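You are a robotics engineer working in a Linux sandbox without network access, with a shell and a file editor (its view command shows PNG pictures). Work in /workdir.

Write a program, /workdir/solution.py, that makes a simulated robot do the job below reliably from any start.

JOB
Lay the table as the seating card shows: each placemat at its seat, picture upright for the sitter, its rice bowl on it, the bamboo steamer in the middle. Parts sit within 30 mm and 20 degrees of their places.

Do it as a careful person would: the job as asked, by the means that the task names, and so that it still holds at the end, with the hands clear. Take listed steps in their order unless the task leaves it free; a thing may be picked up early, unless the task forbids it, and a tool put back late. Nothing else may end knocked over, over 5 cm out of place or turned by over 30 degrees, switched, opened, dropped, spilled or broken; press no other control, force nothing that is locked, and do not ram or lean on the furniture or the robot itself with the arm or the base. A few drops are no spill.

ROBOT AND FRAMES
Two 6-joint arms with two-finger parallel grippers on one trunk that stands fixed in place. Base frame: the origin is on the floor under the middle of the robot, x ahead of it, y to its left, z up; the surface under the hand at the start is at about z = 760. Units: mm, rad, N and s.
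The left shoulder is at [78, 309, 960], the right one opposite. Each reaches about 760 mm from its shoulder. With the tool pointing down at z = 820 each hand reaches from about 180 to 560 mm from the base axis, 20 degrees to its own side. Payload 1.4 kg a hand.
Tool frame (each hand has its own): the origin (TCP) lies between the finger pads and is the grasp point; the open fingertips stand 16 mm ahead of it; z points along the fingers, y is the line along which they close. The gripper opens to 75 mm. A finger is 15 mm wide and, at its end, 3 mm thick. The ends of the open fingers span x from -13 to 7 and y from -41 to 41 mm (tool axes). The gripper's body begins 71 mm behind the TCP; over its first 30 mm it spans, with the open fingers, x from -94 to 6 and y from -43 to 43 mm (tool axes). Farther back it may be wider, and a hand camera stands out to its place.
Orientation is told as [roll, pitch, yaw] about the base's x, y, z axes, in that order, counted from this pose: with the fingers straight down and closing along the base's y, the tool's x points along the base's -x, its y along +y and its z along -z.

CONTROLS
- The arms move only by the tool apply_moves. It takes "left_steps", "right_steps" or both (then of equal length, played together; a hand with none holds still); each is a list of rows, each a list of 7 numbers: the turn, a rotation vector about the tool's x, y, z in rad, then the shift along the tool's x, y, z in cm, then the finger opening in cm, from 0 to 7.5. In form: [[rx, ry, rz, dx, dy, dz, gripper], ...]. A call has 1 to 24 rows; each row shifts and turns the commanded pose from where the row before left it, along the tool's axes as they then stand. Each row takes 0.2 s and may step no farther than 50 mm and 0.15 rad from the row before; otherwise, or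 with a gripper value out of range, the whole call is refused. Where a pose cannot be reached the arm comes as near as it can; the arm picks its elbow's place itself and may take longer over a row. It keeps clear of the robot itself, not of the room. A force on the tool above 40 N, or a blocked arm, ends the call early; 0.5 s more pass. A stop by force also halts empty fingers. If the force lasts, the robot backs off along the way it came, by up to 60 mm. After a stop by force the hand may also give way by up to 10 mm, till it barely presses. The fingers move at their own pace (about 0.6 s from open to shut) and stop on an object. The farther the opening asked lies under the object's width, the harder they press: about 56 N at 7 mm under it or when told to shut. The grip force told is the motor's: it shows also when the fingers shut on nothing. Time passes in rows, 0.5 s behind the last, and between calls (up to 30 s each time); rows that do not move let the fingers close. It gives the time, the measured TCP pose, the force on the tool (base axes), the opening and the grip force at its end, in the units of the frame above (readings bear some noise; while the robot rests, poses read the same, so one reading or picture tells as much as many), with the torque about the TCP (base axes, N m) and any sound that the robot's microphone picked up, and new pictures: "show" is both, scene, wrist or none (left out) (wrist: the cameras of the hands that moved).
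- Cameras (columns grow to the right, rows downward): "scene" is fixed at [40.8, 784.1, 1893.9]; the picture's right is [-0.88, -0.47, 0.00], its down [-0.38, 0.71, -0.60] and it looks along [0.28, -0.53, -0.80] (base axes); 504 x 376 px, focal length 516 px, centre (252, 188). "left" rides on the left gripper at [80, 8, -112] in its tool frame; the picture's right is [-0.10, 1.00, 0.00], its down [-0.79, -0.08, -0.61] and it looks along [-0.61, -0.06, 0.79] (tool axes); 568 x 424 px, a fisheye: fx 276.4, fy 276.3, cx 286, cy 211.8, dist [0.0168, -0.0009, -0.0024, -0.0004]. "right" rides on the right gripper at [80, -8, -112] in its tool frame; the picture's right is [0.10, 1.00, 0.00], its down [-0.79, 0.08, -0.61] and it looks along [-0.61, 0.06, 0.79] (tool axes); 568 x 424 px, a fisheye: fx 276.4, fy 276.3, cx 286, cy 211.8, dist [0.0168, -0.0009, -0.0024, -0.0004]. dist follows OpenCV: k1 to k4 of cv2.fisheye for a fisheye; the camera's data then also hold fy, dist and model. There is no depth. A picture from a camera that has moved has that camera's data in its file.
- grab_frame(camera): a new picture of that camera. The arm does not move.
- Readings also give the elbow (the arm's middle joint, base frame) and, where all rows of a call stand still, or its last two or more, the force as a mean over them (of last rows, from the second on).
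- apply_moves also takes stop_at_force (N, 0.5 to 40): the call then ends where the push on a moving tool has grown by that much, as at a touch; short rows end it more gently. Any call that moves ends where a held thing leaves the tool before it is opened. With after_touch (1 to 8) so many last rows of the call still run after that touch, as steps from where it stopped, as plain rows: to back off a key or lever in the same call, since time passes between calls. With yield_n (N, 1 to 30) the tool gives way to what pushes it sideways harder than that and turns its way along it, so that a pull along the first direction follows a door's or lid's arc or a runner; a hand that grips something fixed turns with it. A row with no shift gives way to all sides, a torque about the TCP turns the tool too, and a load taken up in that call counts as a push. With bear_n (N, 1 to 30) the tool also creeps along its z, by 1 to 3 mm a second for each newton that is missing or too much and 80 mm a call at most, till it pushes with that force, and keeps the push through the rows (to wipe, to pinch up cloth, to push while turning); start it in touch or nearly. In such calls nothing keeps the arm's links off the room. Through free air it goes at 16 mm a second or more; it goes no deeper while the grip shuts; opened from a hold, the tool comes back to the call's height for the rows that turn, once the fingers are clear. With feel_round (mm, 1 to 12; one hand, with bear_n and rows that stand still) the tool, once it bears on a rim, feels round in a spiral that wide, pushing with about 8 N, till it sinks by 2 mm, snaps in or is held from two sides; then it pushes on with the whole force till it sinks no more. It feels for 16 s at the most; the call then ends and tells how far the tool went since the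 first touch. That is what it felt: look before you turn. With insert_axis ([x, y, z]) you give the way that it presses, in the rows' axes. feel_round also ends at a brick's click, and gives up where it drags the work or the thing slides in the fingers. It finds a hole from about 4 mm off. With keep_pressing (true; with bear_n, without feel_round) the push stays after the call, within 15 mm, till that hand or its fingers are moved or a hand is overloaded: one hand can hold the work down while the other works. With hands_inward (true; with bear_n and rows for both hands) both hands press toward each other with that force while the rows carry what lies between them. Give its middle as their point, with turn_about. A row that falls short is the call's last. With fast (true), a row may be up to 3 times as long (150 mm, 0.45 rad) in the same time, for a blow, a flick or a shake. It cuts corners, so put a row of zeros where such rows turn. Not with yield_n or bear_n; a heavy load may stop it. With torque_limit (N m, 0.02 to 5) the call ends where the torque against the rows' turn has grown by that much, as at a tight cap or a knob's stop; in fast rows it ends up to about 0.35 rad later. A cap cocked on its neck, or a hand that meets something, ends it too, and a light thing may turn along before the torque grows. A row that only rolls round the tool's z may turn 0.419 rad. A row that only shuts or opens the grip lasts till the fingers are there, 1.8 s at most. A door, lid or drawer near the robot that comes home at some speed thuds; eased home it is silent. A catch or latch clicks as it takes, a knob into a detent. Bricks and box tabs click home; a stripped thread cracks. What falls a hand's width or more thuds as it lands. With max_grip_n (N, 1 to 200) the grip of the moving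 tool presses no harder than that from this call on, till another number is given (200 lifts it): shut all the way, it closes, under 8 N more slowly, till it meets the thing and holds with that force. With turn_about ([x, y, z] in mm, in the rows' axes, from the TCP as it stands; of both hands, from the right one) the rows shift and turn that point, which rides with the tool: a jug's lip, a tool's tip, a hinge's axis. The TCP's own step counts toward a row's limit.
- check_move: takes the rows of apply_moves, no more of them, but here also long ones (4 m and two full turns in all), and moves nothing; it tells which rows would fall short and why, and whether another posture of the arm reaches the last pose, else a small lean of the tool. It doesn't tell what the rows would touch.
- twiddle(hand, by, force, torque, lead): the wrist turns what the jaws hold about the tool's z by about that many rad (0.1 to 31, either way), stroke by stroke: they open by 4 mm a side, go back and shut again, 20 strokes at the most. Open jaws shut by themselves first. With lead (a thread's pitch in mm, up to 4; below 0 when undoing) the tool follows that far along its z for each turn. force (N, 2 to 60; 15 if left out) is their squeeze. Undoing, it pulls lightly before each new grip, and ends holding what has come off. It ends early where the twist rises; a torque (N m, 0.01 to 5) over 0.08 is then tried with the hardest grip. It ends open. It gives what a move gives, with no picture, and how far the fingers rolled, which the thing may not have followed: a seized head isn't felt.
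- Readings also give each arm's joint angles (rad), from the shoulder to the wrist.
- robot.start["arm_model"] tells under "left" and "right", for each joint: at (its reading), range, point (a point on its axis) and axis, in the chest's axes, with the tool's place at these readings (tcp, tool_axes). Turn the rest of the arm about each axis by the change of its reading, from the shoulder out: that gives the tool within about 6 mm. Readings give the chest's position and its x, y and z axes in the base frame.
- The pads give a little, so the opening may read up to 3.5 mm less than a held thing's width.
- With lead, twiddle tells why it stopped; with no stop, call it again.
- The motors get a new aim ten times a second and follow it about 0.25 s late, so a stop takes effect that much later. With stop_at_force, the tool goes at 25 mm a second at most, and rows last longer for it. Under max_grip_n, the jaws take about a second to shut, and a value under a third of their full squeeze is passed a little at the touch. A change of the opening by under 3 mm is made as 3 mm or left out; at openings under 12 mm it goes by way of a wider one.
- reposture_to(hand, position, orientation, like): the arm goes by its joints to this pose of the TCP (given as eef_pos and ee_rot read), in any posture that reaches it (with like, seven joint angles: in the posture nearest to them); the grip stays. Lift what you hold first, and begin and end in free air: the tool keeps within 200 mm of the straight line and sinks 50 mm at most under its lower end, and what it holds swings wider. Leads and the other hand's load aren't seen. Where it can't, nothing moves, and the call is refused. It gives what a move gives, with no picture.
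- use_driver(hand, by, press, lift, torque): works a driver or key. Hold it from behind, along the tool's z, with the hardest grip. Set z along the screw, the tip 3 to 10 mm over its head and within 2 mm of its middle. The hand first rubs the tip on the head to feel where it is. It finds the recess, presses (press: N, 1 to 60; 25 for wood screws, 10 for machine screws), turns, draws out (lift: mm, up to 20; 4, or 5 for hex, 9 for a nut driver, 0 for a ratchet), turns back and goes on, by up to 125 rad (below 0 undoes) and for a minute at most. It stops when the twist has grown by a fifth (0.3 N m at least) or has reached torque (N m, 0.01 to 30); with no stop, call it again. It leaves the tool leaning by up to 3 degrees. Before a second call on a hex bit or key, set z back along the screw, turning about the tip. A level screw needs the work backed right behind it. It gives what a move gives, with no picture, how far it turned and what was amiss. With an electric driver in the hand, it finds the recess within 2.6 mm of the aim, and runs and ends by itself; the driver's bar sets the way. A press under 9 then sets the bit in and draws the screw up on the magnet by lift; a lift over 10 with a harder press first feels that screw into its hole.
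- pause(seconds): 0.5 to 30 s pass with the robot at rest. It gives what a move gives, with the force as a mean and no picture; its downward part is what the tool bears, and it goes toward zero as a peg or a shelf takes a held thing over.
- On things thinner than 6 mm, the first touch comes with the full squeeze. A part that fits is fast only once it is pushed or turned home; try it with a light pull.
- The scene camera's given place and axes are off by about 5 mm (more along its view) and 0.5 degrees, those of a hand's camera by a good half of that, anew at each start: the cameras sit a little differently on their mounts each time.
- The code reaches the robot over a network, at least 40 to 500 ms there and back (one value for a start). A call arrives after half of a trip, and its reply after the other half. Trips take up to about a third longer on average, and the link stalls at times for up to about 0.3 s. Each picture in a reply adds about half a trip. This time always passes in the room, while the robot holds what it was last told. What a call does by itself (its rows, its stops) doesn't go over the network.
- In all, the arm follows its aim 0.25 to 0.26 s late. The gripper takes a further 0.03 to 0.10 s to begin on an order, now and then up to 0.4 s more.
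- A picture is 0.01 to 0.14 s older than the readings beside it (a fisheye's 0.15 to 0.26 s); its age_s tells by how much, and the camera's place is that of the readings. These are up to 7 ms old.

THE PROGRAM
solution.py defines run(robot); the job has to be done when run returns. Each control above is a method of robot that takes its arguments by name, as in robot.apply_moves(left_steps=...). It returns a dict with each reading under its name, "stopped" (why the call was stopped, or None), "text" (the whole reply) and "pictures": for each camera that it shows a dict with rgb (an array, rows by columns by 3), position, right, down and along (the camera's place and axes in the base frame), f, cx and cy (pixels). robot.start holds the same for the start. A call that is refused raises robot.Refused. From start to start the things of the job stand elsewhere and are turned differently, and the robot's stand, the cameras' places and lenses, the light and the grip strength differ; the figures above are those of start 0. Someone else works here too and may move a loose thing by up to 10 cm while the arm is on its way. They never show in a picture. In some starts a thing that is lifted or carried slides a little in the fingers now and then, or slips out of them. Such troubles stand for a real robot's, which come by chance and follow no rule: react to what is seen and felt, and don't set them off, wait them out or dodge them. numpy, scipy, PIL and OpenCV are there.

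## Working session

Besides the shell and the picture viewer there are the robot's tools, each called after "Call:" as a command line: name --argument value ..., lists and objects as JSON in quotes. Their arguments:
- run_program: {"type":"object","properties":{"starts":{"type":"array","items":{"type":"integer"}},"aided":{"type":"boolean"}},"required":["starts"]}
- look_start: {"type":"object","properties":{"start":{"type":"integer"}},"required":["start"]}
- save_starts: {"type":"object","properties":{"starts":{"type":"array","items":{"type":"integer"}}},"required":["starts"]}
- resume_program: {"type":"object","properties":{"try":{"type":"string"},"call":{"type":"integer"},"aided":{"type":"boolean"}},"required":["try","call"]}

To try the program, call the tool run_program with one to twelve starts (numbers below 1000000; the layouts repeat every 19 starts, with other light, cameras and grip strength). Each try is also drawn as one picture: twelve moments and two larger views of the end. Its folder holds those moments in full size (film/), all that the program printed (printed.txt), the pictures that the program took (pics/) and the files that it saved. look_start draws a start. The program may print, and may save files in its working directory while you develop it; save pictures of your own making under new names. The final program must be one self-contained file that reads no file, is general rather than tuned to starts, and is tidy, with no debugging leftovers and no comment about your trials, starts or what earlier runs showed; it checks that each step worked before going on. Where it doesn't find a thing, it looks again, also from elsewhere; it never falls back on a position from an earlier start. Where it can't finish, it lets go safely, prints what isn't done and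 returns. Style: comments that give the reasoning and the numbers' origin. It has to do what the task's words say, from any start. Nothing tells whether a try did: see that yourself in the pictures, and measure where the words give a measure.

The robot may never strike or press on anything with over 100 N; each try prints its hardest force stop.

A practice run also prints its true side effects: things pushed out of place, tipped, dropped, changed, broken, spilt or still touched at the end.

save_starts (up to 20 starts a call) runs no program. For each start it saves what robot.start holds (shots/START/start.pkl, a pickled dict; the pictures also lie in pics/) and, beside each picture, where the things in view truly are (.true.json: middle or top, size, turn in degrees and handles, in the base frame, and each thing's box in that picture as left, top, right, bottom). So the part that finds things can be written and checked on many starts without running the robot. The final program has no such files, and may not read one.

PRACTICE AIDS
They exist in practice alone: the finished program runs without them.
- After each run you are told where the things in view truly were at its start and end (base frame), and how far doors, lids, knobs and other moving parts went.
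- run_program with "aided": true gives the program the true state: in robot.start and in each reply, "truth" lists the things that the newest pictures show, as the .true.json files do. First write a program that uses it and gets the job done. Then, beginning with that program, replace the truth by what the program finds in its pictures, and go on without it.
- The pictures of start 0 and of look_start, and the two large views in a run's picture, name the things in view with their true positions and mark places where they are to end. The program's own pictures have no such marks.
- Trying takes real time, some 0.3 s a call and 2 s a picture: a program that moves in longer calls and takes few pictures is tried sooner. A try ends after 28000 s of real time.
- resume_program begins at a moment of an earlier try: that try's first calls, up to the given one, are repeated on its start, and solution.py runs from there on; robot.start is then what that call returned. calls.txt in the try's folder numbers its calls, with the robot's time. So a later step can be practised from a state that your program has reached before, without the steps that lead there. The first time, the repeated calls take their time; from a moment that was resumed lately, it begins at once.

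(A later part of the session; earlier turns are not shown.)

```bash
cd /workdir; cat dev/src/p3*.py
```

```text
# ---------------------------------------------------------------- finding the card

# The card as measured: its size, the lean of its face, and the plan of the table on that face
# (scale, and its middle to the right of and above the middle of the foot).
CARD_WIDTH, CARD_DEPTH, CARD_H, CARD_LEAN = 340.0, 124.0, 230.0, np.radians(25.3)
PLAN_SCALE, PLAN_MIDDLE = 0.2382, np.array([-10.8, 162.0])


class Card:
    """The card, by the middle of its footprint and the way that its back points."""

    def __init__(self, xy, yaw):
        self.xy, self.yaw = np.array(xy, float), yaw
        self.back, self.left = towards(yaw), towards(yaw + QUARTER)
        self.foot = self.xy - CARD_DEPTH / 2 * self.back
        self.axes = np.array([at_height(-self.left, 0.0), at_height(np.sin(CARD_LEAN) * self.back, np.cos(CARD_LEAN))])

    def gap(self, xy):
        beyond = np.abs(spin(xy - self.xy, -self.yaw)) - (CARD_DEPTH / 2, CARD_WIDTH / 2)
        return norm(np.maximum(beyond, 0)) + np.minimum(beyond.max(-1), 0)

    def on_plan(self, local):
        """Where the plan shows points of the table, given in the table's own axes."""
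        return at_height(self.foot, TOP) + (PLAN_MIDDLE + PLAN_SCALE * spin(local, QUARTER)) @ self.axes

    def off_outline(self, view, own_rays):
        """By how many pixels these rays pass outside each side of the plan."""
        return own_rays @ view.axes @ side_planes(self.on_plan(CORNERS * TABLE_SIZE), view.eye)[2].T * view.focal[0]


def find_card(view, table):
    """The card, from the outline of its orange plan, or None. The view's pose is corrected with it."""
    start = view.change
    for patch in view.red_patches()[:5]:
        cv2.drawContours(patch, cv2.findContours(patch, cv2.RETR_EXTERNAL, cv2.CHAIN_APPROX_NONE)[0], -1, 1, -1)
        # At this level sharp and blurred cameras see the outline in the same place.
        own = view.own_rays(view.border_of(patch, 0.55 * np.median(view.wood[patch > 0]))[0])[::2]
        view.shift_pose(start)
        # The patch's size tells roughly how far off it is.
        far = PLAN_SCALE * view.focal[0] * np.sqrt(0.8 * np.prod(TABLE_SIZE) / patch.sum())
        guess = view.eye + far * view.own_rays(np.argwhere(patch).mean(0)[::-1]) @ view.axes
        if len(own) < 80 or table.margin(guess[:2]) < -150:
            continue

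        def misfits(x, scale):
            view.shift_pose(x[:6] * view.doubt)
            off = Card(x[6:8], x[8]).off_outline(view, own).max(1)
            # Where a picture or a label touches the outline, the border strays: the logarithm disregards that.
            return np.concatenate([x[:6], np.sign(off) * np.sqrt(np.log1p((off / scale) ** 2)),
                                   *view.misfit(table).values()])

        x = np.r_[start / view.doubt, guess[:2], table.yaw]
        for scale in (15, 3, 0.7):
            x = least_squares(misfits, x, args=(scale,), method="lm", max_nfev=200).x
        misfits(x, 1)
        card = Card(x[6:8], x[8])
        on = np.abs(card.off_outline(view, own)) < 1
        if on.any(1).mean() > 0.55 and on.sum(0).min() > 8 and view.strain(table) < 60 and table.margin(card.xy) > 0:
            return card
    view.shift_pose(start)
    return None


# ---------------------------------------------------------------- finding round things

SIZES = {"mat": (MAT_R, MAT_H), "bowl": (BOWL_R, BOWL_H), "steamer": (STEAMER_R, STEAMER_H)}
SIGHT = 760.0                    # farther from a hand camera, a pixel covers too much of the table
SLIVER = 17.0                    # a mat that peeps out less than this can't be told from the upper one's shadow
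AROUND = np.arange(120) * np.pi / 60
RADII = np.arange(6.0, 77.0, 5.0)        # where a mat's picture is compared
# The legend under the plan, in the plan's own millimetres: its row, the first mat, the pitch, a mat's radius,
# and the way from a mat to its bowl.
LEGEND_X, LEGEND_Y, LEGEND_WIDTH, LEGEND_R, LEGEND_BOWL = -495.5, 569.0, 1375.0, 57.0, np.array([-2.0, -124.0])
WOOD = (0.62, 0.25, 0.13)        # its shares of red, green and blue
CHANCE = np.random.default_rng(0)


class Thing:
    def __init__(self, kind, xy, view, shown):
        self.kind, self.xy = kind, xy
        self.found_at = xy.copy()
        self.radius, self.height = SIZES[kind]
        # The error of its place grows with the distance, and as less of its rim is shown.
        far = norm(at_height(xy, TOP) - view.eye)
        self.doubt = 3 + max(far - 420, 0) / 20 + view.rolled * max(far - 300, 0) / 12 + 14 * (1 - shown)
        self.seat = None         # of a mat: the seat that shows its picture, once that is known
        self.askew = None        # of a mat: how far it has yet to turn
        self.below = []          # of a mat: the mats that it lies on
        self.bite = 0.0          # of a mat: how much nearer to its rim than usual it is pressed to peel it
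        self.single = False      # of a mat: known to hide no other
        self.fails = 0           # how often in a row it didn't go where it should
        self.arrivals = 0        # how often it has been brought all the way to its place
        self.overlooked = 0.0    # how much of its rim, summed up, should have shown since it was last found
        self.waits_for = None    # the mat that it has made way for
        self.tints = []          # of a bowl: the colour of its outside, from each view that showed it
        self.buns = np.zeros((0, 2))     # of the steamer: light spots in it, from its middle
        self.fresh = False       # seen well since a hand last touched anything
        self.done = False        # has been found in its place
        self.miss = np.zeros(2)  # how far from its aim it came to stand when it was last set in its place

    def luck(self):
        """A cost by chance, so that what has failed is tried in another way."""
        return CHANCE.uniform(0, 50 * self.fails)


class Seat:
    def __init__(self, xy, picture):
        self.xy, self.picture = xy, picture
        self.tint = None         # of its bowl


def weighted_sums(image, weights):
    return cv2.filter2D(image.astype(np.float32), -1, weights, borderType=cv2.BORDER_CONSTANT)


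class Flat:
    """A picture laid out on a square grid. locate() tells where a point of the grid lies in the room."""

    def __init__(self, view, low, high, cell, locate):
        self.low, self.cell = np.array(low), cell
        self.xy = np.stack(np.meshgrid(*(np.arange(a, b, cell) for a, b in zip(low, high)), indexing="ij"), -1)
        points = locate(self.xy)
        self.rgb, self.wood = view.sample(view.rgb, points), view.sample(view.wood, points)
        self.seen = (view.sample(view.clear, points) > 0) & (norm(points - view.eye) < SIGHT)
        # Edges, one cell wide, as complex numbers with twice their angle, so that light-dark and dark-light
        # count alike, and with a size that levels off, so that a faint edge counts nearly as much as a strong one.
        along_x, along_y = np.gradient(cv2.GaussianBlur(np.sqrt(self.rgb), (0, 0), 0.7), axis=(0, 1))
        twice = ((along_x + 1j * along_y) ** 2).sum(-1)
        size, across = np.abs(twice), cell * towards(np.angle(twice) / 2)
        crest = size > np.maximum(self.at(size, self.xy + across), self.at(size, self.xy - across))
        self.edge = crest * self.seen * twice / (size + 0.15)

    def at(self, image, xy):
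        index = ((xy - self.low) / self.cell).astype(np.float32).reshape(-1, xy.shape[-2], 2)
        values = cv2.remap(image.astype(np.float32), index[..., 1], index[..., 0], cv2.INTER_LINEAR)
        return values.reshape(xy.shape[:-1] + image.shape[2:])

    def offsets(self, radius):
        steps = self.cell * np.arange(-int(radius / self.cell) - 3, int(radius / self.cell) + 4)
        return np.stack(np.meshgrid(steps, steps, indexing="ij"), -1)

    def disc_share(self, mask, radius):
        """For every cell, the share of the disc round it that lies in the mask."""
        disc = norm(self.offsets(radius)) < radius
        return weighted_sums(mask, disc / disc.sum())

    def ring_merit(self, radius, mask):
        """For every cell, the share of the ring round it that runs along edges, less a fifth of that in the mask."""
        offsets = self.offsets(radius)
        ring, twice = np.exp(-((norm(offsets) - radius) / (1.4 * self.cell)) ** 2), 2 * bearing(offsets)
        along = (weighted_sums(self.edge.real * mask, ring * np.cos(twice))
                 + weighted_sums(self.edge.imag * mask, ring * np.sin(twice)))
        return along * self.cell / (2 * np.pi * radius) - 0.2 * weighted_sums(mask, ring / ring.sum())

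    def on_ring(self, xy, radius, mask, width=1.2):
        """The edge cells in the mask: their offsets from xy, and how well each fits the ring."""
        cells = mask & (np.abs(self.edge) > 0.1)
        offsets = self.xy[cells] - xy
        along = np.maximum((self.edge[cells] * np.exp(-2j * bearing(offsets))).real - 0.1, 0)
        return offsets, along * np.exp(-((norm(offsets) - radius) / (width * self.cell)) ** 2)

    def best_ring(self, merit, radius, mask):
        """Middle and radius of the ring with the best merit, fitted to its edge cells."""
        xy, grown = self.xy[np.unravel_index(merit.argmax(), merit.shape)], 0.0
        for width in (2.0, 1.6, 1.2, 1.2):
            offsets, weights = self.on_ring(xy, radius + grown, mask, width)
            rows = np.c_[unit(offsets), np.ones(len(offsets))]
            # A short arc can't tell its radius, so that is held to the known one as by ten cells.
            step = np.linalg.solve((rows.T * weights) @ rows + np.diag([1, 1, 10]),
                                   (rows.T * weights) @ (norm(offsets) - radius))
            xy, grown = xy + step[:2], step[2]
        return xy, radius + grown

    def rim_share(self, xy, radius, mask):
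        return self.at(mask, xy + radius * towards(AROUND)).mean()

    def picture(self, xy, mask, scale=1.0, blur=0.1, angle=0.0):
        """The colours on rings round xy, smoothed within the mask, and how much each counts."""
        rings = xy + scale * RADII[:, None, None] * towards(AROUND + angle)
        weight, rgb = (cv2.GaussianBlur(image.astype(np.float32), (0, 0), blur / self.cell)
                       for image in (mask, self.rgb * mask[..., None]))
        colours = self.at(rgb / (weight[..., None] + 1e-6), rings)
        colours /= (colours.mean(-1, keepdims=True) + 8) ** 0.75       # the hand's shadow may lie across it
        return colours, (self.at(weight, rings) > 0.8) * RADII[:, None] / (RADII.sum() * len(AROUND))


def compare(colours, weights, picture):
    """How unlike a picture these colours are at the best, and by what angle they are turned against it."""
    turned = np.stack([np.roll(picture, shift, 1) for shift in range(len(AROUND))])
    own, mixed, other = ((weights[..., None] * a * b).sum((-3, -2)) + 1e-9
                         for a, b in ((colours, colours), (colours, turned), (turned, turned)))
    # The light differs freely, its colour by a tenth at the most.
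    gain = mixed.sum(1, keepdims=True) / other.sum(1, keepdims=True)
    gain = np.clip(mixed / other, 0.9 * gain, 1.1 * gain)
    unlike = np.sqrt(np.maximum((own - 2 * gain * mixed + gain ** 2 * other).sum(1), 0) / own.sum())
    return unlike.min(), wrap(AROUND[unlike.argmin()])


def tint_of(rgb):
    """Where a colour lies between blue (-0.1), white (0) and green (0.13).

    A bowl's outside is lit mostly by the red table. So the measure is square to both white and the wood's colour.
    """
    return np.median(rgb @ unit(np.cross(np.ones(3), WOOD)) / (rgb.sum(-1) + 1))


def read_card(view, card, table):
    """The seats and the steamer's place, or None if the picture doesn't show all of that clearly."""
    flat = Flat(view, (-600, -780), (400, 680), 4.0, card.on_plan)
    on_plan = (np.abs(flat.xy) < np.array(TABLE_SIZE) / 2 - 20).all(-1)
    merit = flat.ring_merit(MAT_R, flat.seen) * on_plan
    spots = []
    while merit.max() > 0.125:
        spots.append(flat.best_ring(merit, MAT_R, on_plan)[0])
        merit[norm(flat.xy - spots[-1]) < 2 * MAT_R] = 0
    if len(spots) < 2 or not flat.seen[on_plan].all():
        return None
    middle = spots.pop(norm(np.array(spots)).argmin())
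    seats = [Seat(table.to_base(xy), flat.picture(xy, flat.seen, angle=-table.yaw)[0]) for xy in spots]
    cells = [np.array([LEGEND_X, LEGEND_Y - i * LEGEND_WIDTH / len(seats)]) for i in range(len(seats))]
    # A pixel covers some 7 mm of the plan, so each small picture is tried in a few places.
    shown = [[flat.picture(xy + off, flat.seen, LEGEND_R / MAT_R) for off in product((0, -5, 5), repeat=2)]
             for xy in cells]
    unlike = np.array([[min(compare(*icon, seat.picture)[0] for icon in icons) for icons in shown] for seat in seats])
    DBG("card", np.array(spots).ravel(), middle, (100 * unlike).min(1))
    for seat, row, i in zip(seats, unlike, linear_sum_assignment(unlike)[1]):
        bowl = cells[i] + LEGEND_BOWL + 15 * towards(AROUND)
        if row[i] > 0.14 or shown[i][0][1].sum() < 0.9 or flat.at(flat.seen, bowl).min() < 1:
            return None
        tint = tint_of(flat.at(flat.rgb, bowl))
        alike = [other.tint for other in seats if other.tint is not None and abs(other.tint - tint) < 0.04]
        seat.tint = alike[0] if alike else tint
    return seats, table.to_base(middle)


def hidden(view, points, things, card):
    """Which of these points lie behind the tall things or the card."""
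    gaps = [np.ones(points.shape[:-1])]
    for rise in (2, 12, 24, 36, 48, 60, 120, 200):
        share = np.maximum(TOP + rise - points[..., 2], 0) / (view.eye[2] - points[..., 2])
        xy = points[..., :2] + share[..., None] * (view.eye - points)[..., :2]
        # A bowl widens from a foot of 30 mm.
        gaps += [norm(xy - t.xy) - 5 - (min(t.radius, 30 + 0.8 * rise) if t.kind == "bowl" else t.radius)
                 for t in things if rise <= 60]
        gaps += [card.gap(xy) - 8] if card else []
    return np.min(gaps, 0) < 0


def lay_flat(view, table, height):
    reach = np.abs(spin(table.size / 2 * [(1, 1), (1, -1)], table.yaw)).max(0)
    return Flat(view, table.middle - reach, table.middle + reach, 2.0, lambda xy: at_height(xy, TOP + height))


def find_tall(view, table, card):
    """The bowls and the steamer, by their rims: a bowl is pale inside, the steamer tan."""
    found = []
    for kind in ("steamer", "bowl"):
        radius, height = SIZES[kind]
        flat = lay_flat(view, table, height)
        red, green, blue = np.moveaxis(flat.rgb, -1, 0)
        pale = flat.rgb.max(-1) - flat.rgb.min(-1) < 0.25 * flat.rgb.max(-1)
        # The steamer's tan is half as light as the wood, a yellow mat lighter than it.
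        dark = red < 0.9 * np.median(np.append(red[flat.seen & (flat.wood > 0.8)], 0))
        right = pale if kind == "bowl" else (flat.wood < 0.8) & (blue < 0.72 * green) & (green < red) & dark
        inside = flat.disc_share(flat.seen, radius - 4) + 1e-3
        merit = flat.ring_merit(radius, flat.seen)
        merit *= ((flat.disc_share(right & flat.seen, radius - 4) / inside > (0.93 if kind == "bowl" else 0.4))
                  & (inside > 0.4) & (table.margin(flat.xy) > 25))
        merit *= card.gap(flat.xy) > radius - 15 if card else 1
        for thing in found:
            merit[norm(flat.xy - thing.xy) < thing.radius + radius - 15] = 0
        while merit.max() > 0.2:
            xy, clearness = flat.best_ring(merit, radius, flat.seen)[0], merit.max()
            merit[norm(flat.xy - xy) < 2 * radius - 15] = 0
            within = flat.seen & (norm(flat.xy - xy) < radius - 10)
            if kind == "bowl" and clearness < 0.3 and (green[within] > 1.6 * np.median(green[within])).mean() > 0.1:
                continue                         # a light face on a grey mat: a bowl is plain inside
            thing = Thing(kind, xy, view, flat.rim_share(xy, radius, flat.seen))
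            found.append(thing)
            if kind == "steamer":
                thing.doubt += 15 * (clearness < 0.27)       # that may be the ring of its foot
                light = within & (blue > 0.72 * green)
                thing.buns = flat.xy[cv2.erode(light.astype(np.uint8), np.ones((3, 3))) > 0] - xy
            elif norm(view.eye[:2] - xy) - radius > 0.75 * (view.eye[2] - TOP - height):
                # Seen this much from the side, the outside shows under the near rim.
                near = bearing(view.eye[:2] - xy) + np.linspace(-0.5, 0.5, 11)
                wall = at_height(xy + (radius - 3) * towards(near), TOP + height - 11)[None]
                if view.sample(view.clear, wall).all():
                    thing.tints = [tint_of(view.sample(view.rgb, wall)[0])]
    return found


def find_mats(view, table, card, tall, seats):
    """The mats by their rims, also those that peep out from under others; their order; their pictures."""
    flat = lay_flat(view, table, MAT_H)
    rows, columns = np.nonzero(flat.seen & (table.margin(flat.xy) > 4))
    free = np.zeros_like(flat.seen)
    free[rows, columns] = ~hidden(view, at_height(flat.xy[rows, columns], TOP + MAT_H), tall, card)
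    inside = flat.disc_share(free, MAT_R - 4)
    possible = (inside > 0.15) & (flat.disc_share(free & (flat.wood > 0.8), MAT_R - 4) < 0.02 + 0.15 * inside)
    possible &= table.margin(flat.xy) > 60
    mats, radii, unexplained = [], {}, free.copy()
    while len(mats) < len(seats):
        merit = flat.ring_merit(MAT_R + 0.5, unexplained) * possible
        if merit.max() < 0.07:
            break
        xy, radius = flat.best_ring(merit, MAT_R + 0.5, unexplained)
        if all(norm(xy - other.xy) > SLIVER for other in mats):
            mats.append(Thing("mat", xy, view, flat.rim_share(xy, MAT_R, free)))
            radii[mats[-1]] = radius
        possible &= norm(flat.xy - flat.xy[np.unravel_index(merit.argmax(), merit.shape)]) > SLIVER - 6
        # Its own side shows too, towards the camera.
        side = (view.eye[:2] - xy) * MAT_H / (view.eye[2] - TOP)
        unexplained &= segment_distance(flat.xy, xy, xy + side) > radius + 2.5

    def rim_within(mat, other):
        return flat.on_ring(mat.xy, radii[mat], free & (norm(flat.xy - other.xy) < radii[other] - 3))[1].sum()

    # Of two that overlap, the upper is the one whose rim shows inside the other, by some cells.
    for mat in mats:
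        mat.below = [other for other in mats if other is not mat and norm(mat.xy - other.xy) < 2 * MAT_R - 4
                     and rim_within(mat, other) > rim_within(other, mat) + 4]
    for mat in mats:
        mask = free & (norm(flat.xy - mat.xy) < MAT_R - 1)
        for upper in mats:
            if mat in upper.below:
                mask &= norm(flat.xy - upper.xy) > MAT_R + 5
        colours, weights = flat.picture(mat.xy, mask, blur=4.0)
        fits = sorted((*compare(colours, weights, seat.picture), i) for i, seat in enumerate(seats))
        if weights.sum() > 0.25 and fits[0][0] < min(0.2, 0.75 * fits[1][0]):
            mat.seat, mat.askew = seats[fits[0][2]], -fits[0][1] if weights.sum() > 0.55 else None
    for mat in mats:
        # One that lies on others is nearer to the camera than the grid.
        levels = bool(mat.below) + any(lower.below for lower in mat.below)
        mat.xy += (view.eye[:2] - mat.xy) * levels * MAT_H / (view.eye[2] - TOP)
    return mats
```

```bash
cd /workdir; cat dev/src/p5*.py; cat dev/src/p2*.py
```

```text
# ---------------------------------------------------------------- the map of the table

GOOD = 9.0                       # with less doubt than this a thing counts as seen well


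def resample(points, step):
    along = np.r_[0, np.cumsum(norm(np.diff(points, axis=0)))]
    marks = np.linspace(0, along[-1], int(along[-1] / step) + 2)
    return np.stack([np.interp(marks, along, points[:, i]) for i in (0, 1)], -1)


def pair_up(found, known):
    """Which known thing each found one is: by a mat's picture where that was read, else by nearness."""
    def unlike(seen, thing):
        if seen.seat and thing.seat:
            return -100 if seen.seat is thing.seat else 45
        covered = [any(one in other.below for other in others) for one, others in ((seen, found), (thing, known))]
        return min(norm(seen.xy - thing.xy) + 15 * (covered[0] != covered[1]) + 45 * (seen.kind != thing.kind), 45)

    cost = np.reshape([unlike(seen, thing) for seen in found for thing in known], (len(found), len(known)))
    return {found[i]: known[j] for i, j in zip(*linear_sum_assignment(cost)) if cost[i, j] < 45}


class Scene:
    """Where things stand, and where there is room."""

    def __init__(self, table, card, seats, middle):
        self.table, self.card, self.seats, self.middle = table, card, seats, middle
        self.card_home = card.xy
        self.things = []
        axes = [np.arange(-half + 50, half - 49, 10.0) for half in table.size / 2]
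        self.grid = table.to_base(np.stack(np.meshgrid(*axes, indexing="ij"), -1))
        self.cells = self.grid.reshape(-1, 2)

    def all(self, *kinds, but=()):
        return [t for t in self.things if t.kind in kinds and t not in but]

    def tall(self, but=()):
        return self.all("bowl", "steamer", but=but)

    def above(self, mat):
        return [other for other in self.things if mat in other.below]

    def missing(self, kind):
        return (1 if kind == "steamer" else len(self.seats)) - len(self.all(kind))

    def is_gone(self, thing, view):
        """Of a thing that wasn't found: whether so much of its rim lay in plain view that it can't be there."""
        rim = at_height(thing.xy + thing.radius * towards(AROUND), TOP + thing.height)[None]
        shown = (view.sample(view.clear, rim) > 0) & (norm(rim - view.eye) < 560)
        shown &= ~hidden(view, rim, self.tall([thing]), self.card)
        for upper in self.above(thing):
            shown &= norm(rim[..., :2] - upper.xy) > MAT_R + 12
        thing.overlooked += shown.mean()
        # A shadow can pass for a mat under others. Little of that ever shows, but it fails to show again and again.
        shadow = thing.kind == "mat" and not thing.seat and thing.overlooked > 0.5
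        return shadow or shown.mean() > (0.4 if self.above(thing) else 0.75)

    def forget(self, gone):
        self.things = [thing for thing in self.things if thing not in gone]
        for thing in self.things:
            thing.below = [lower for lower in thing.below if lower not in gone]

    def merge(self, found, known, view):
        """Take what a view showed into the map. Gives the map's thing for each found one that was taken."""
        same = pair_up(found, known)
        for seen, thing in same.items():
            off = thing.xy - seen.xy
            better = seen.doubt < thing.doubt + 2.5 or norm(off) > 2 * seen.doubt + 6
            if better:
                # Each view has an error of its own: unless the thing has moved, its old place counts too.
                share = (norm(off) < 18) / (1 + (thing.doubt / seen.doubt) ** 2)
                thing.xy, thing.doubt, thing.buns = seen.xy + share * off, seen.doubt, seen.buns
            if seen.askew is not None and (better or thing.askew is None):
                thing.askew = seen.askew
            thing.seat, thing.tints, thing.overlooked = seen.seat or thing.seat, thing.tints + seen.tints, 0.0
        self.forget([thing for thing in known if thing not in same.values() and self.is_gone(thing, view)])
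        for seen in found:
            if seen in same:
                continue
            # A sure find ousts the most doubtful thing of its kind, if there is one too many.
            sure = seen.seat if seen.kind == "mat" else seen.doubt < GOOD + 3
            rivals = [t for t in self.all(seen.kind) if not t.seat and (seen.seat or t not in same.values())]
            if sure and rivals and not self.missing(seen.kind):
                self.forget([min(rivals, key=lambda t: norm(t.xy - seen.xy) - 20 * t.doubt)])
            likely = seen.kind != "mat" or seen.doubt < GOOD or any(up.seat and seen in up.below for up in found)
            likely &= all(norm(seen.xy - other.xy) > 50 for other in self.all("steamer"))     # as wide as a mat
            if self.missing(seen.kind) and (sure or likely):
                self.things.append(seen)
                same[seen] = seen
        for seen, thing in same.items():
            thing.fresh |= seen.doubt < GOOD and not (thing.kind == "mat" and (seen.below or self.missing("mat")))
        return same

    def floor_at(self, xy):
        """How high above the table a bowl or the steamer would stand at xy."""
        return MAT_H * any(norm(xy - mat.xy) < MAT_R + 25 for mat in self.all("mat"))

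    def tall_in(self, view):
        found = find_tall(view, self.table, self.card)
        for seen in found:
            # On a mat it is nearer to the camera than was reckoned.
            seen.xy += (view.eye[:2] - seen.xy) * self.floor_at(seen.xy) / (view.eye[2] - TOP - seen.height)
        return found

    def note(self, view):
        """Bring the map up to date with a view."""
        self.merge(self.tall_in(view), self.tall(), view)
        mats = find_mats(view, self.table, self.card, self.tall(), self.seats)
        same = self.merge(mats, self.all("mat"), view)
        for upper, lower in [(same[a], same[b]) for a in same for b in a.below if b in same]:
            lower.below = [other for other in lower.below if other is not upper]
            upper.below = [other for other in upper.below if other is not lower] + [lower]
        for mat in self.all("mat"):
            if not mat.seat and any(norm(mat.xy - other.xy) < SLIVER - 2 for other in self.all("mat", but=[mat])):
                self.forget([mat])
        for mat in self.all("mat"):
            mat.below = [low for low in mat.below if low in self.things and norm(low.xy - mat.xy) < 2 * MAT_R - 4]

    def may_hide(self, mat):
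        """Whether a mat that is missing could lie right under this one."""
        return self.missing("mat") and not (mat.single or mat.below or self.above(mat))

    def card_strayed(self):
        return norm(self.card.xy - self.card_home)

    def place_of(self, seat):
        """Where a seat's mat is to lie: up to 20 mm off the seat if the card stands that near."""
        spots = seat.xy + np.arange(0, 21, 2.0)[:, None, None] * towards(np.arange(0, 6.28, 0.2))
        spots = spots.reshape(-1, 2)
        gap = 3 + max(self.card_strayed() - 39, 0)      # more if the card must not go any farther
        return spots[np.minimum(self.card.gap(spots) - MAT_R, gap).round(1).argmax()]

    def room(self, xy, radius, others=()):
        """The least gap between a disc at xy and the table's edge, the card or these things."""
        gap = np.minimum(self.table.margin(xy), self.card.gap(xy))
        for other in others:
            gap = np.minimum(gap, norm(xy - other.xy) - other.radius)
        return gap - radius

    def headroom(self, pos, rot, opening, but=(), card=True):
        """The least gap between a hand at these poses and anything that stands up."""
        points = pos[..., None, :] + hand_points(opening) @ np.swapaxes(rot, -1, -2)
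        xy, z = points[..., :2], points[..., 2]
        gap = np.maximum(xy[..., 0] - PLATE_X, z - PLATE_Z) - 12        # the robot itself keeps that far off it
        if card:
            gap = np.minimum(gap, np.maximum(self.card.gap(xy), z - TOP - CARD_H))
        for hand in SIDE:
            gap = np.minimum(gap, norm(xy - shoulder(hand)) - 60)
        for thing in self.tall(but):
            gap = np.minimum(gap, np.maximum(norm(xy - thing.xy) - thing.radius, z - TOP - MAT_H - thing.height))
        return gap.min(-1)

    def in_the_way(self, thing):
        """The things that a thing must go round: a carried one passes over the mats."""
        return self.all(*SIZES, but=[thing] + thing.below) if thing.kind == "mat" else self.tall([thing])

    def leeway(self, xy, thing):
        """The room that a thing would have at xy. The card gets a wider berth: it can't be put back."""
        return np.minimum(self.room(xy, thing.radius, self.in_the_way(thing)), self.card.gap(xy) - thing.radius - 15)

    def ways_from(self, thing):
        """Cheapest ways over the grid. Tight places cost more, and going through other things very much."""
        room = self.leeway(self.grid, thing)
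        cost = 1 + 2 * np.clip(1 - room / 35, 0, 1) ** 2 + np.where(room < 0, 5 - 2 * room, 0)
        cost += 4 * np.maximum(-self.room(self.grid, thing.radius, self.tall([thing])), 0)     # parking is much work
        cost = (cost + 1000 * (self.room(self.grid, thing.radius) < 0)).ravel()
        index = np.arange(cost.size).reshape(room.shape)
        links = [(index[:, :-1], index[:, 1:]), (index[:-1], index[1:]),
                 (index[:-1, :-1], index[1:, 1:]), (index[:-1, 1:], index[1:, :-1])]
        a, b = (np.concatenate([link[i].ravel() for link in links]) for i in (0, 1))
        graph = coo_matrix((norm(self.cells[a] - self.cells[b]) * (cost[a] + cost[b]) / 2, (a, b)), (cost.size,) * 2)
        return dijkstra(graph, directed=False, indices=norm(self.cells - thing.xy).argmin(), return_predecessors=True)

    def route(self, thing, goal):
        """A way of few straight legs to the goal, in 10 mm steps, and the things that block it."""
        cells, others = self.cells, self.in_the_way(thing)
        before = self.ways_from(thing)[1]
        chain = [norm(cells - goal).argmin()]
        while before[chain[-1]] >= 0:
            chain.append(before[chain[-1]])
        points = np.array([thing.xy, *cells[chain[-2:0:-1]], goal])
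        room = np.minimum(self.leeway(points, thing), 28)
        corners = [0]
        while corners[-1] < len(points) - 1:
            i = corners[-1]
            for j in range(len(points) - 1, i, -1):
                leg = np.linspace(points[i], points[j], j - i + 1)
                if (self.leeway(leg, thing) >= room[i:j + 1] - 3).all():
                    break
            corners.append(j)
        path = resample(points[corners], 10)
        gaps = [norm(path - other.xy) - other.radius - thing.radius for other in others]
        return path, [other for other, gap in zip(others, gaps)
                      if gap[-1] < -4 or gap.min() < min(gap[0], 0) - 4]

    def lane_gap(self, xy, radius, seats=None):
        """The gap to the lanes along which the mats go, from the middle of the table to the seats."""
        return np.min([segment_distance(xy, self.middle, seat.xy) for seat in seats or self.seats], 0) - MAT_R - radius


def parking_layouts(thing, cells, room, toll, taken, standing, depth):
    """Ways to park a thing on one of the cells, cheapest first: (cost, [(thing, spot), ...]).

    Things still standing may be moved in their turn, depth times over; those in taken have their spots.
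    """
    gaps = [norm(cells - xy) - other.radius - thing.radius for other, xy in taken + [(t, t.xy) for t in standing]]
    gaps = np.reshape(gaps, (-1, len(cells)))
    own = 200 + toll + 0.2 * norm(cells - thing.xy) - np.minimum(room - thing.radius, 40)
    own += 80 * (cells[:, 1] * thing.xy[1] < -1e4)       # from the other half, it may have to change hands
    own += (2 * np.maximum(30 - gaps, 0) * (gaps >= 12)).sum(0)
    fixed = gaps[:len(taken)] if depth else gaps
    fit = (room > thing.radius + 8) & (fixed >= 12).all(0) & (norm(cells - thing.xy) > 30)
    guess = np.where(fit, own + 250 * (gaps < 12).sum(0), np.inf)
    layouts = []
    for _ in range((1, 6, 24)[depth]):
        best = guess.argmin()
        if np.isinf(guess[best]):
            break
        guess[norm(cells - cells[best]) < 25] = np.inf
        crowded = [t for t, gap in zip(standing, gaps[len(taken):, best]) if gap < 12]
        cost, moves = own[best], [(thing, cells[best])]
        for other in crowded:
            rest = [t for t in standing if t not in crowded and t not in dict(moves)]
            further = parking_layouts(other, cells, room, toll, taken + moves, rest, depth - 1)
            extra, more = further[0] if further else (np.inf, [])
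            cost, moves = cost + extra, moves + more
        if cost < np.inf:
            layouts.append((cost, moves))
    return sorted(layouts, key=lambda layout: layout[0])

# ---------------------------------------------------------------- pictures and the table

# Outline of the open left hand in its own picture, with 8 px to spare; the right is its mirror image.
HAND_OUTLINE = np.array([(212, 168), (232, 172), (236, 290), (352, 285), (344, 160), (366, 158), (392, 192),
                         (462, 245), (487, 302), (440, 365), (432, 400), (410, 424), (190, 424), (160, 395),
                         (158, 360), (108, 305), (140, 243), (190, 200)])
CORNERS = np.array([(1, 1), (1, -1), (-1, -1), (-1, 1)]) / 2


def side_planes(corners, eye):
    """For each side of a rectangle its ends as seen from the eye, and the normal of their plane, pointing outward."""
    first, second = corners - eye, np.roll(corners, -1, 0) - eye
    return unit(first), unit(second), -unit(np.cross(first, second))


class Table:
    """The top as a rectangle: middle, turn, depth (away from the robot) and width."""

    def __init__(self, values):
        self.values = np.array(values, float)
        self.middle, self.yaw, self.size = self.values[:2], self.values[2], self.values[3:]

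    def to_base(self, local):
        return self.middle + spin(local, self.yaw)

    def margin(self, xy):
        """How far inside the nearest edge a point lies."""
        return (self.size / 2 - np.abs(spin(xy - self.middle, -self.yaw))).min(-1)

    def edge_planes(self, eye):
        return side_planes(at_height(self.to_base(CORNERS * self.size), TOP), eye)


class View:
    """One picture and the camera's pose.

    A hand camera's pose as told is off by some degrees about the fingertips. Most of that stays the same
    in the axes of the wrist (the arm's bias); the rest (change) is fitted to the table's edges in each picture.
    """

    def __init__(self, picture, arm=None):
        self.rgb = np.asarray(picture["rgb"], np.float32)
        self.told = (np.array(picture["position"], float),
                     np.array([picture["right"], picture["down"], picture["along"]], float))
        hand = self.hand = arm and arm.hand
        roll = posture_of(hand, arm.pos, arm.rot)[5] if arm else 0.0
        self.rolled = abs(roll) > 0.5       # the bias is learnt with little roll, and holds less well with more
        self.pivot, self.frame = (arm.pos, about(2, roll) @ arm.rot.T) if arm else self.told
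        self.bias = arm.bias if arm else np.zeros(6)
        self.doubt = np.repeat([3.5, 0.012] if arm else [5.0, 0.008], 3)     # mm and rad
        self.shift_pose(np.zeros(6))
        self.focal = np.array([picture["f"], picture.get("fy", picture["f"])])
        self.centre = np.array([picture["cx"], picture["cy"]])
        self.dist = picture["dist"] if hand else (1 / 3, 2 / 15, 17 / 315, 62 / 2835)     # a pinhole: the series of tan
        height, width = self.rgb.shape[:2]
        rows, columns = np.indices((height, width))
        self.clear = (np.hypot(columns - self.centre[0], rows - self.centre[1]) < 304).astype(np.uint8)   # lens's rim
        self.clear[:2] = self.clear[-2:] = self.clear[:, :2] = self.clear[:, -2:] = 0
        if hand:
            outline = HAND_OUTLINE if hand == "left" else HAND_OUTLINE * (-1, 1) + (width, 0)
            cv2.fillPoly(self.clear, [outline.astype(np.int32)], 0)
        # The wood is far redder than anything on or around it, in light and in shade.
        soft = cv2.GaussianBlur(self.rgb, (0, 0), 0.8)
        red = (soft[..., 0] - soft[..., 1]) / (soft[..., 0] + 15)
        reddish = red[(red > 0.38) & (self.clear > 0)]
        self.wood = red / (np.median(reddish) if len(reddish) > 500 else 0.53)
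        self.edges = {}

    def bend(self, angle):
        return 1 + sum(k * angle ** (2 * i + 2) for i, k in enumerate(self.dist))

    def project(self, points):
        q = (points - self.eye) @ self.axes.T
        angle = np.minimum(np.arctan2(norm(q[..., :2]), q[..., 2]), 1.4)
        return self.centre + self.focal * unit(q[..., :2]) * (angle * self.bend(angle))[..., None]

    def own_rays(self, pixels):
        """Unit rays in the camera's own axes."""
        q = (pixels - self.centre) / self.focal
        angle = norm(q)
        for _ in range(5):
            angle = norm(q) / self.bend(angle)
        return at_height(unit(q) * np.sin(angle)[..., None], np.cos(angle))

    def sample(self, image, points):
        """The image's values where these points (rows by columns by 3) show."""
        pixels = self.project(points).astype(np.float32)
        return cv2.remap(image, pixels[..., 0], pixels[..., 1], cv2.INTER_LINEAR)

    def shift_pose(self, change):
        shift, swing = (self.bias + change).reshape(2, 3) @ self.frame
        self.change, rot = change, turn(swing)
        self.eye, self.axes = self.pivot + rot @ (self.told[0] - self.pivot) + shift, self.told[1] @ rot.T

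    def red_patches(self):
        """Masks of the larger patches that are about as red as the wood, the largest first."""
        mask = cv2.morphologyEx((self.wood > 0.55).astype(np.uint8), cv2.MORPH_OPEN, np.ones((3, 3)))
        _, labels, stats, _ = cv2.connectedComponentsWithStats(mask * self.clear, connectivity=4)
        areas = stats[1:, cv2.CC_STAT_AREA]
        return [(labels == 1 + i).astype(np.uint8) for i in np.argsort(-areas) if areas[i] > 1000]

    def border_of(self, mask, midway=0.5):
        """Points on the sharp border of a red patch, where its redness is midway, and the way inward at each."""
        border = (mask > cv2.erode(mask, np.ones((3, 3)))) & (cv2.erode(self.clear, np.ones((5, 5))) > 0)
        soft = cv2.GaussianBlur(self.wood, (0, 0), 1.0)
        slope = np.stack(np.gradient(soft)[::-1], -1)[border]
        sharp = norm(slope) > 0.08                  # the border of a glare is much softer than an edge
        slope, pixels, level = slope[sharp], np.argwhere(border)[sharp, ::-1], soft[border][sharp]
        return pixels + slope * ((midway - level) / norm(slope) ** 2)[:, None], unit(slope)

    def find_edges(self, table, slack):
        """Collect rays along each edge of the table, within slack (rad) of where it is expected."""
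        self.edges = {}
        patches = self.red_patches()
        if not patches:
            return
        pixels, inward = self.border_of(patches[0])
        own = self.own_rays(pixels)
        rays = own @ self.axes
        outward = unit(self.own_rays(pixels - inward) @ self.axes - rays)
        crossing = self.eye + rays * ((PLATE_Z - self.eye[2]) / np.minimum(rays[:, 2], -1e-3))[:, None]
        outward[(crossing[:, 0] < PLATE_X + 12) & (np.abs(crossing[:, 1]) < PLATE_Y + 20)] = 0   # the plate's edge
        rng = np.random.default_rng(0)
        for edge, (first, second, normal) in enumerate(zip(*table.edge_planes(self.eye))):
            near = ((np.abs(rays @ normal) < slack) & (outward @ normal > 0.9)
                    & (np.cross(rays, first) @ normal > -slack) & (np.cross(second, rays) @ normal > -slack))
            if near.sum() < 25 or normal[2] < -0.12:      # seen from outside, the top's side passes for the top
                continue
            pairs = rays[near][rng.integers(near.sum(), size=(2, 150))]
            trials = unit(np.cross(*pairs))
            trials = (trials * np.sign(trials @ normal)[:, None])[np.abs(trials @ normal) > np.cos(slack)]
            if not len(trials):
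                continue
            off = rays[near] @ trials.T * self.focal[0]
            # An edge has no wood beyond it: that tells it from the foot of the card.
            best = ((np.abs(off) < 0.8).sum(0) - (off > 3).sum(0)).argmax()
            on = np.abs(off[:, best]) < 1.0
            if on.sum() >= 25:
                # Two points stand for the line: the means of its halves.
                line = own[near][on]
                order = (line @ self.axes @ (second - first)).argsort()
                self.edges[edge] = unit(np.array([half.mean(0) for half in np.array_split(line[order], 2)]))

    def misfit(self, table):
        """Distances of the found edges from the table's, in units of their error (a third of a pixel)."""
        normals = table.edge_planes(self.eye)[2]
        return {edge: rays @ self.axes @ normals[edge] * self.focal[0] * 3 for edge, rays in self.edges.items()}

    def strain(self, table):
        return sum(part @ part for part in [self.change / self.doubt, *self.misfit(table).values()])


def false_edges(misfits, x):
    """Which found edges can't be the table's, such as the card's foot: the set whose loss helps the fit most.

    Each lost edge must save a misfit of four times its error. Two false ones can back each other, so all
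    sets are tried, on the fit made linear: x counts in units of its doubt, and each edge has two misfits.
    """
    off = misfits(x)[len(x):]
    slopes = np.transpose([misfits(x + step)[len(x):] - off for step in 0.01 * np.eye(len(x))]) / 0.01
    weights = np.linalg.inv(np.eye(len(off)) + slopes @ slopes.T)
    pulls = weights @ (off - slopes @ x)

    def saving(edges):
        rows = [2 * edge + end for edge in edges for end in (0, 1)]
        return pulls[rows] @ np.linalg.solve(weights[np.ix_(rows, rows)], pulls[rows]) - 16 * len(edges)

    return max((edges for count in range(5) for edges in combinations(range(len(off) // 2), count)), key=saving)


def fit_views(views, table=None):
    """Correct the views' poses by the table's edges. If the table isn't given, find it and the arms' biases too."""
    unknown = table is None

    def apply(x):
        # Each number counts in units of its doubt. The table is looked for in front of the robot.
        for view, change in zip(views, x[:6 * len(views)].reshape(-1, 6)):
            if unknown and view.hand:
                view.bias = x[-12:].reshape(2, 6)[int(view.hand == "left")] * np.repeat([3.0, 0.05], 3)
            view.shift_pose(change * view.doubt)
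        return Table([535, 0, 0, *TABLE_SIZE] + x[-17:-12] * [100, 100, 0.2, 3, 3]) if unknown else table

    def misfits(x):
        fitted = apply(x)
        return np.concatenate([x] + [part for view in views for part in view.misfit(fitted).values()])

    x = np.zeros(6 * len(views) + 17 * unknown)
    for slack in (0.2, 0.08, 0.04) if unknown else (0.06, 0.025):
        fitted = apply(x)
        for view in views:
            view.find_edges(fitted, slack)
        found = [(view, edge) for view in views for edge in view.edges]
        for view, edge in (found[i] for i in false_edges(misfits, x)):
            del view.edges[edge]
        x = least_squares(misfits, x, method="lm", max_nfev=8 * len(x)).x
    return apply(x)
```

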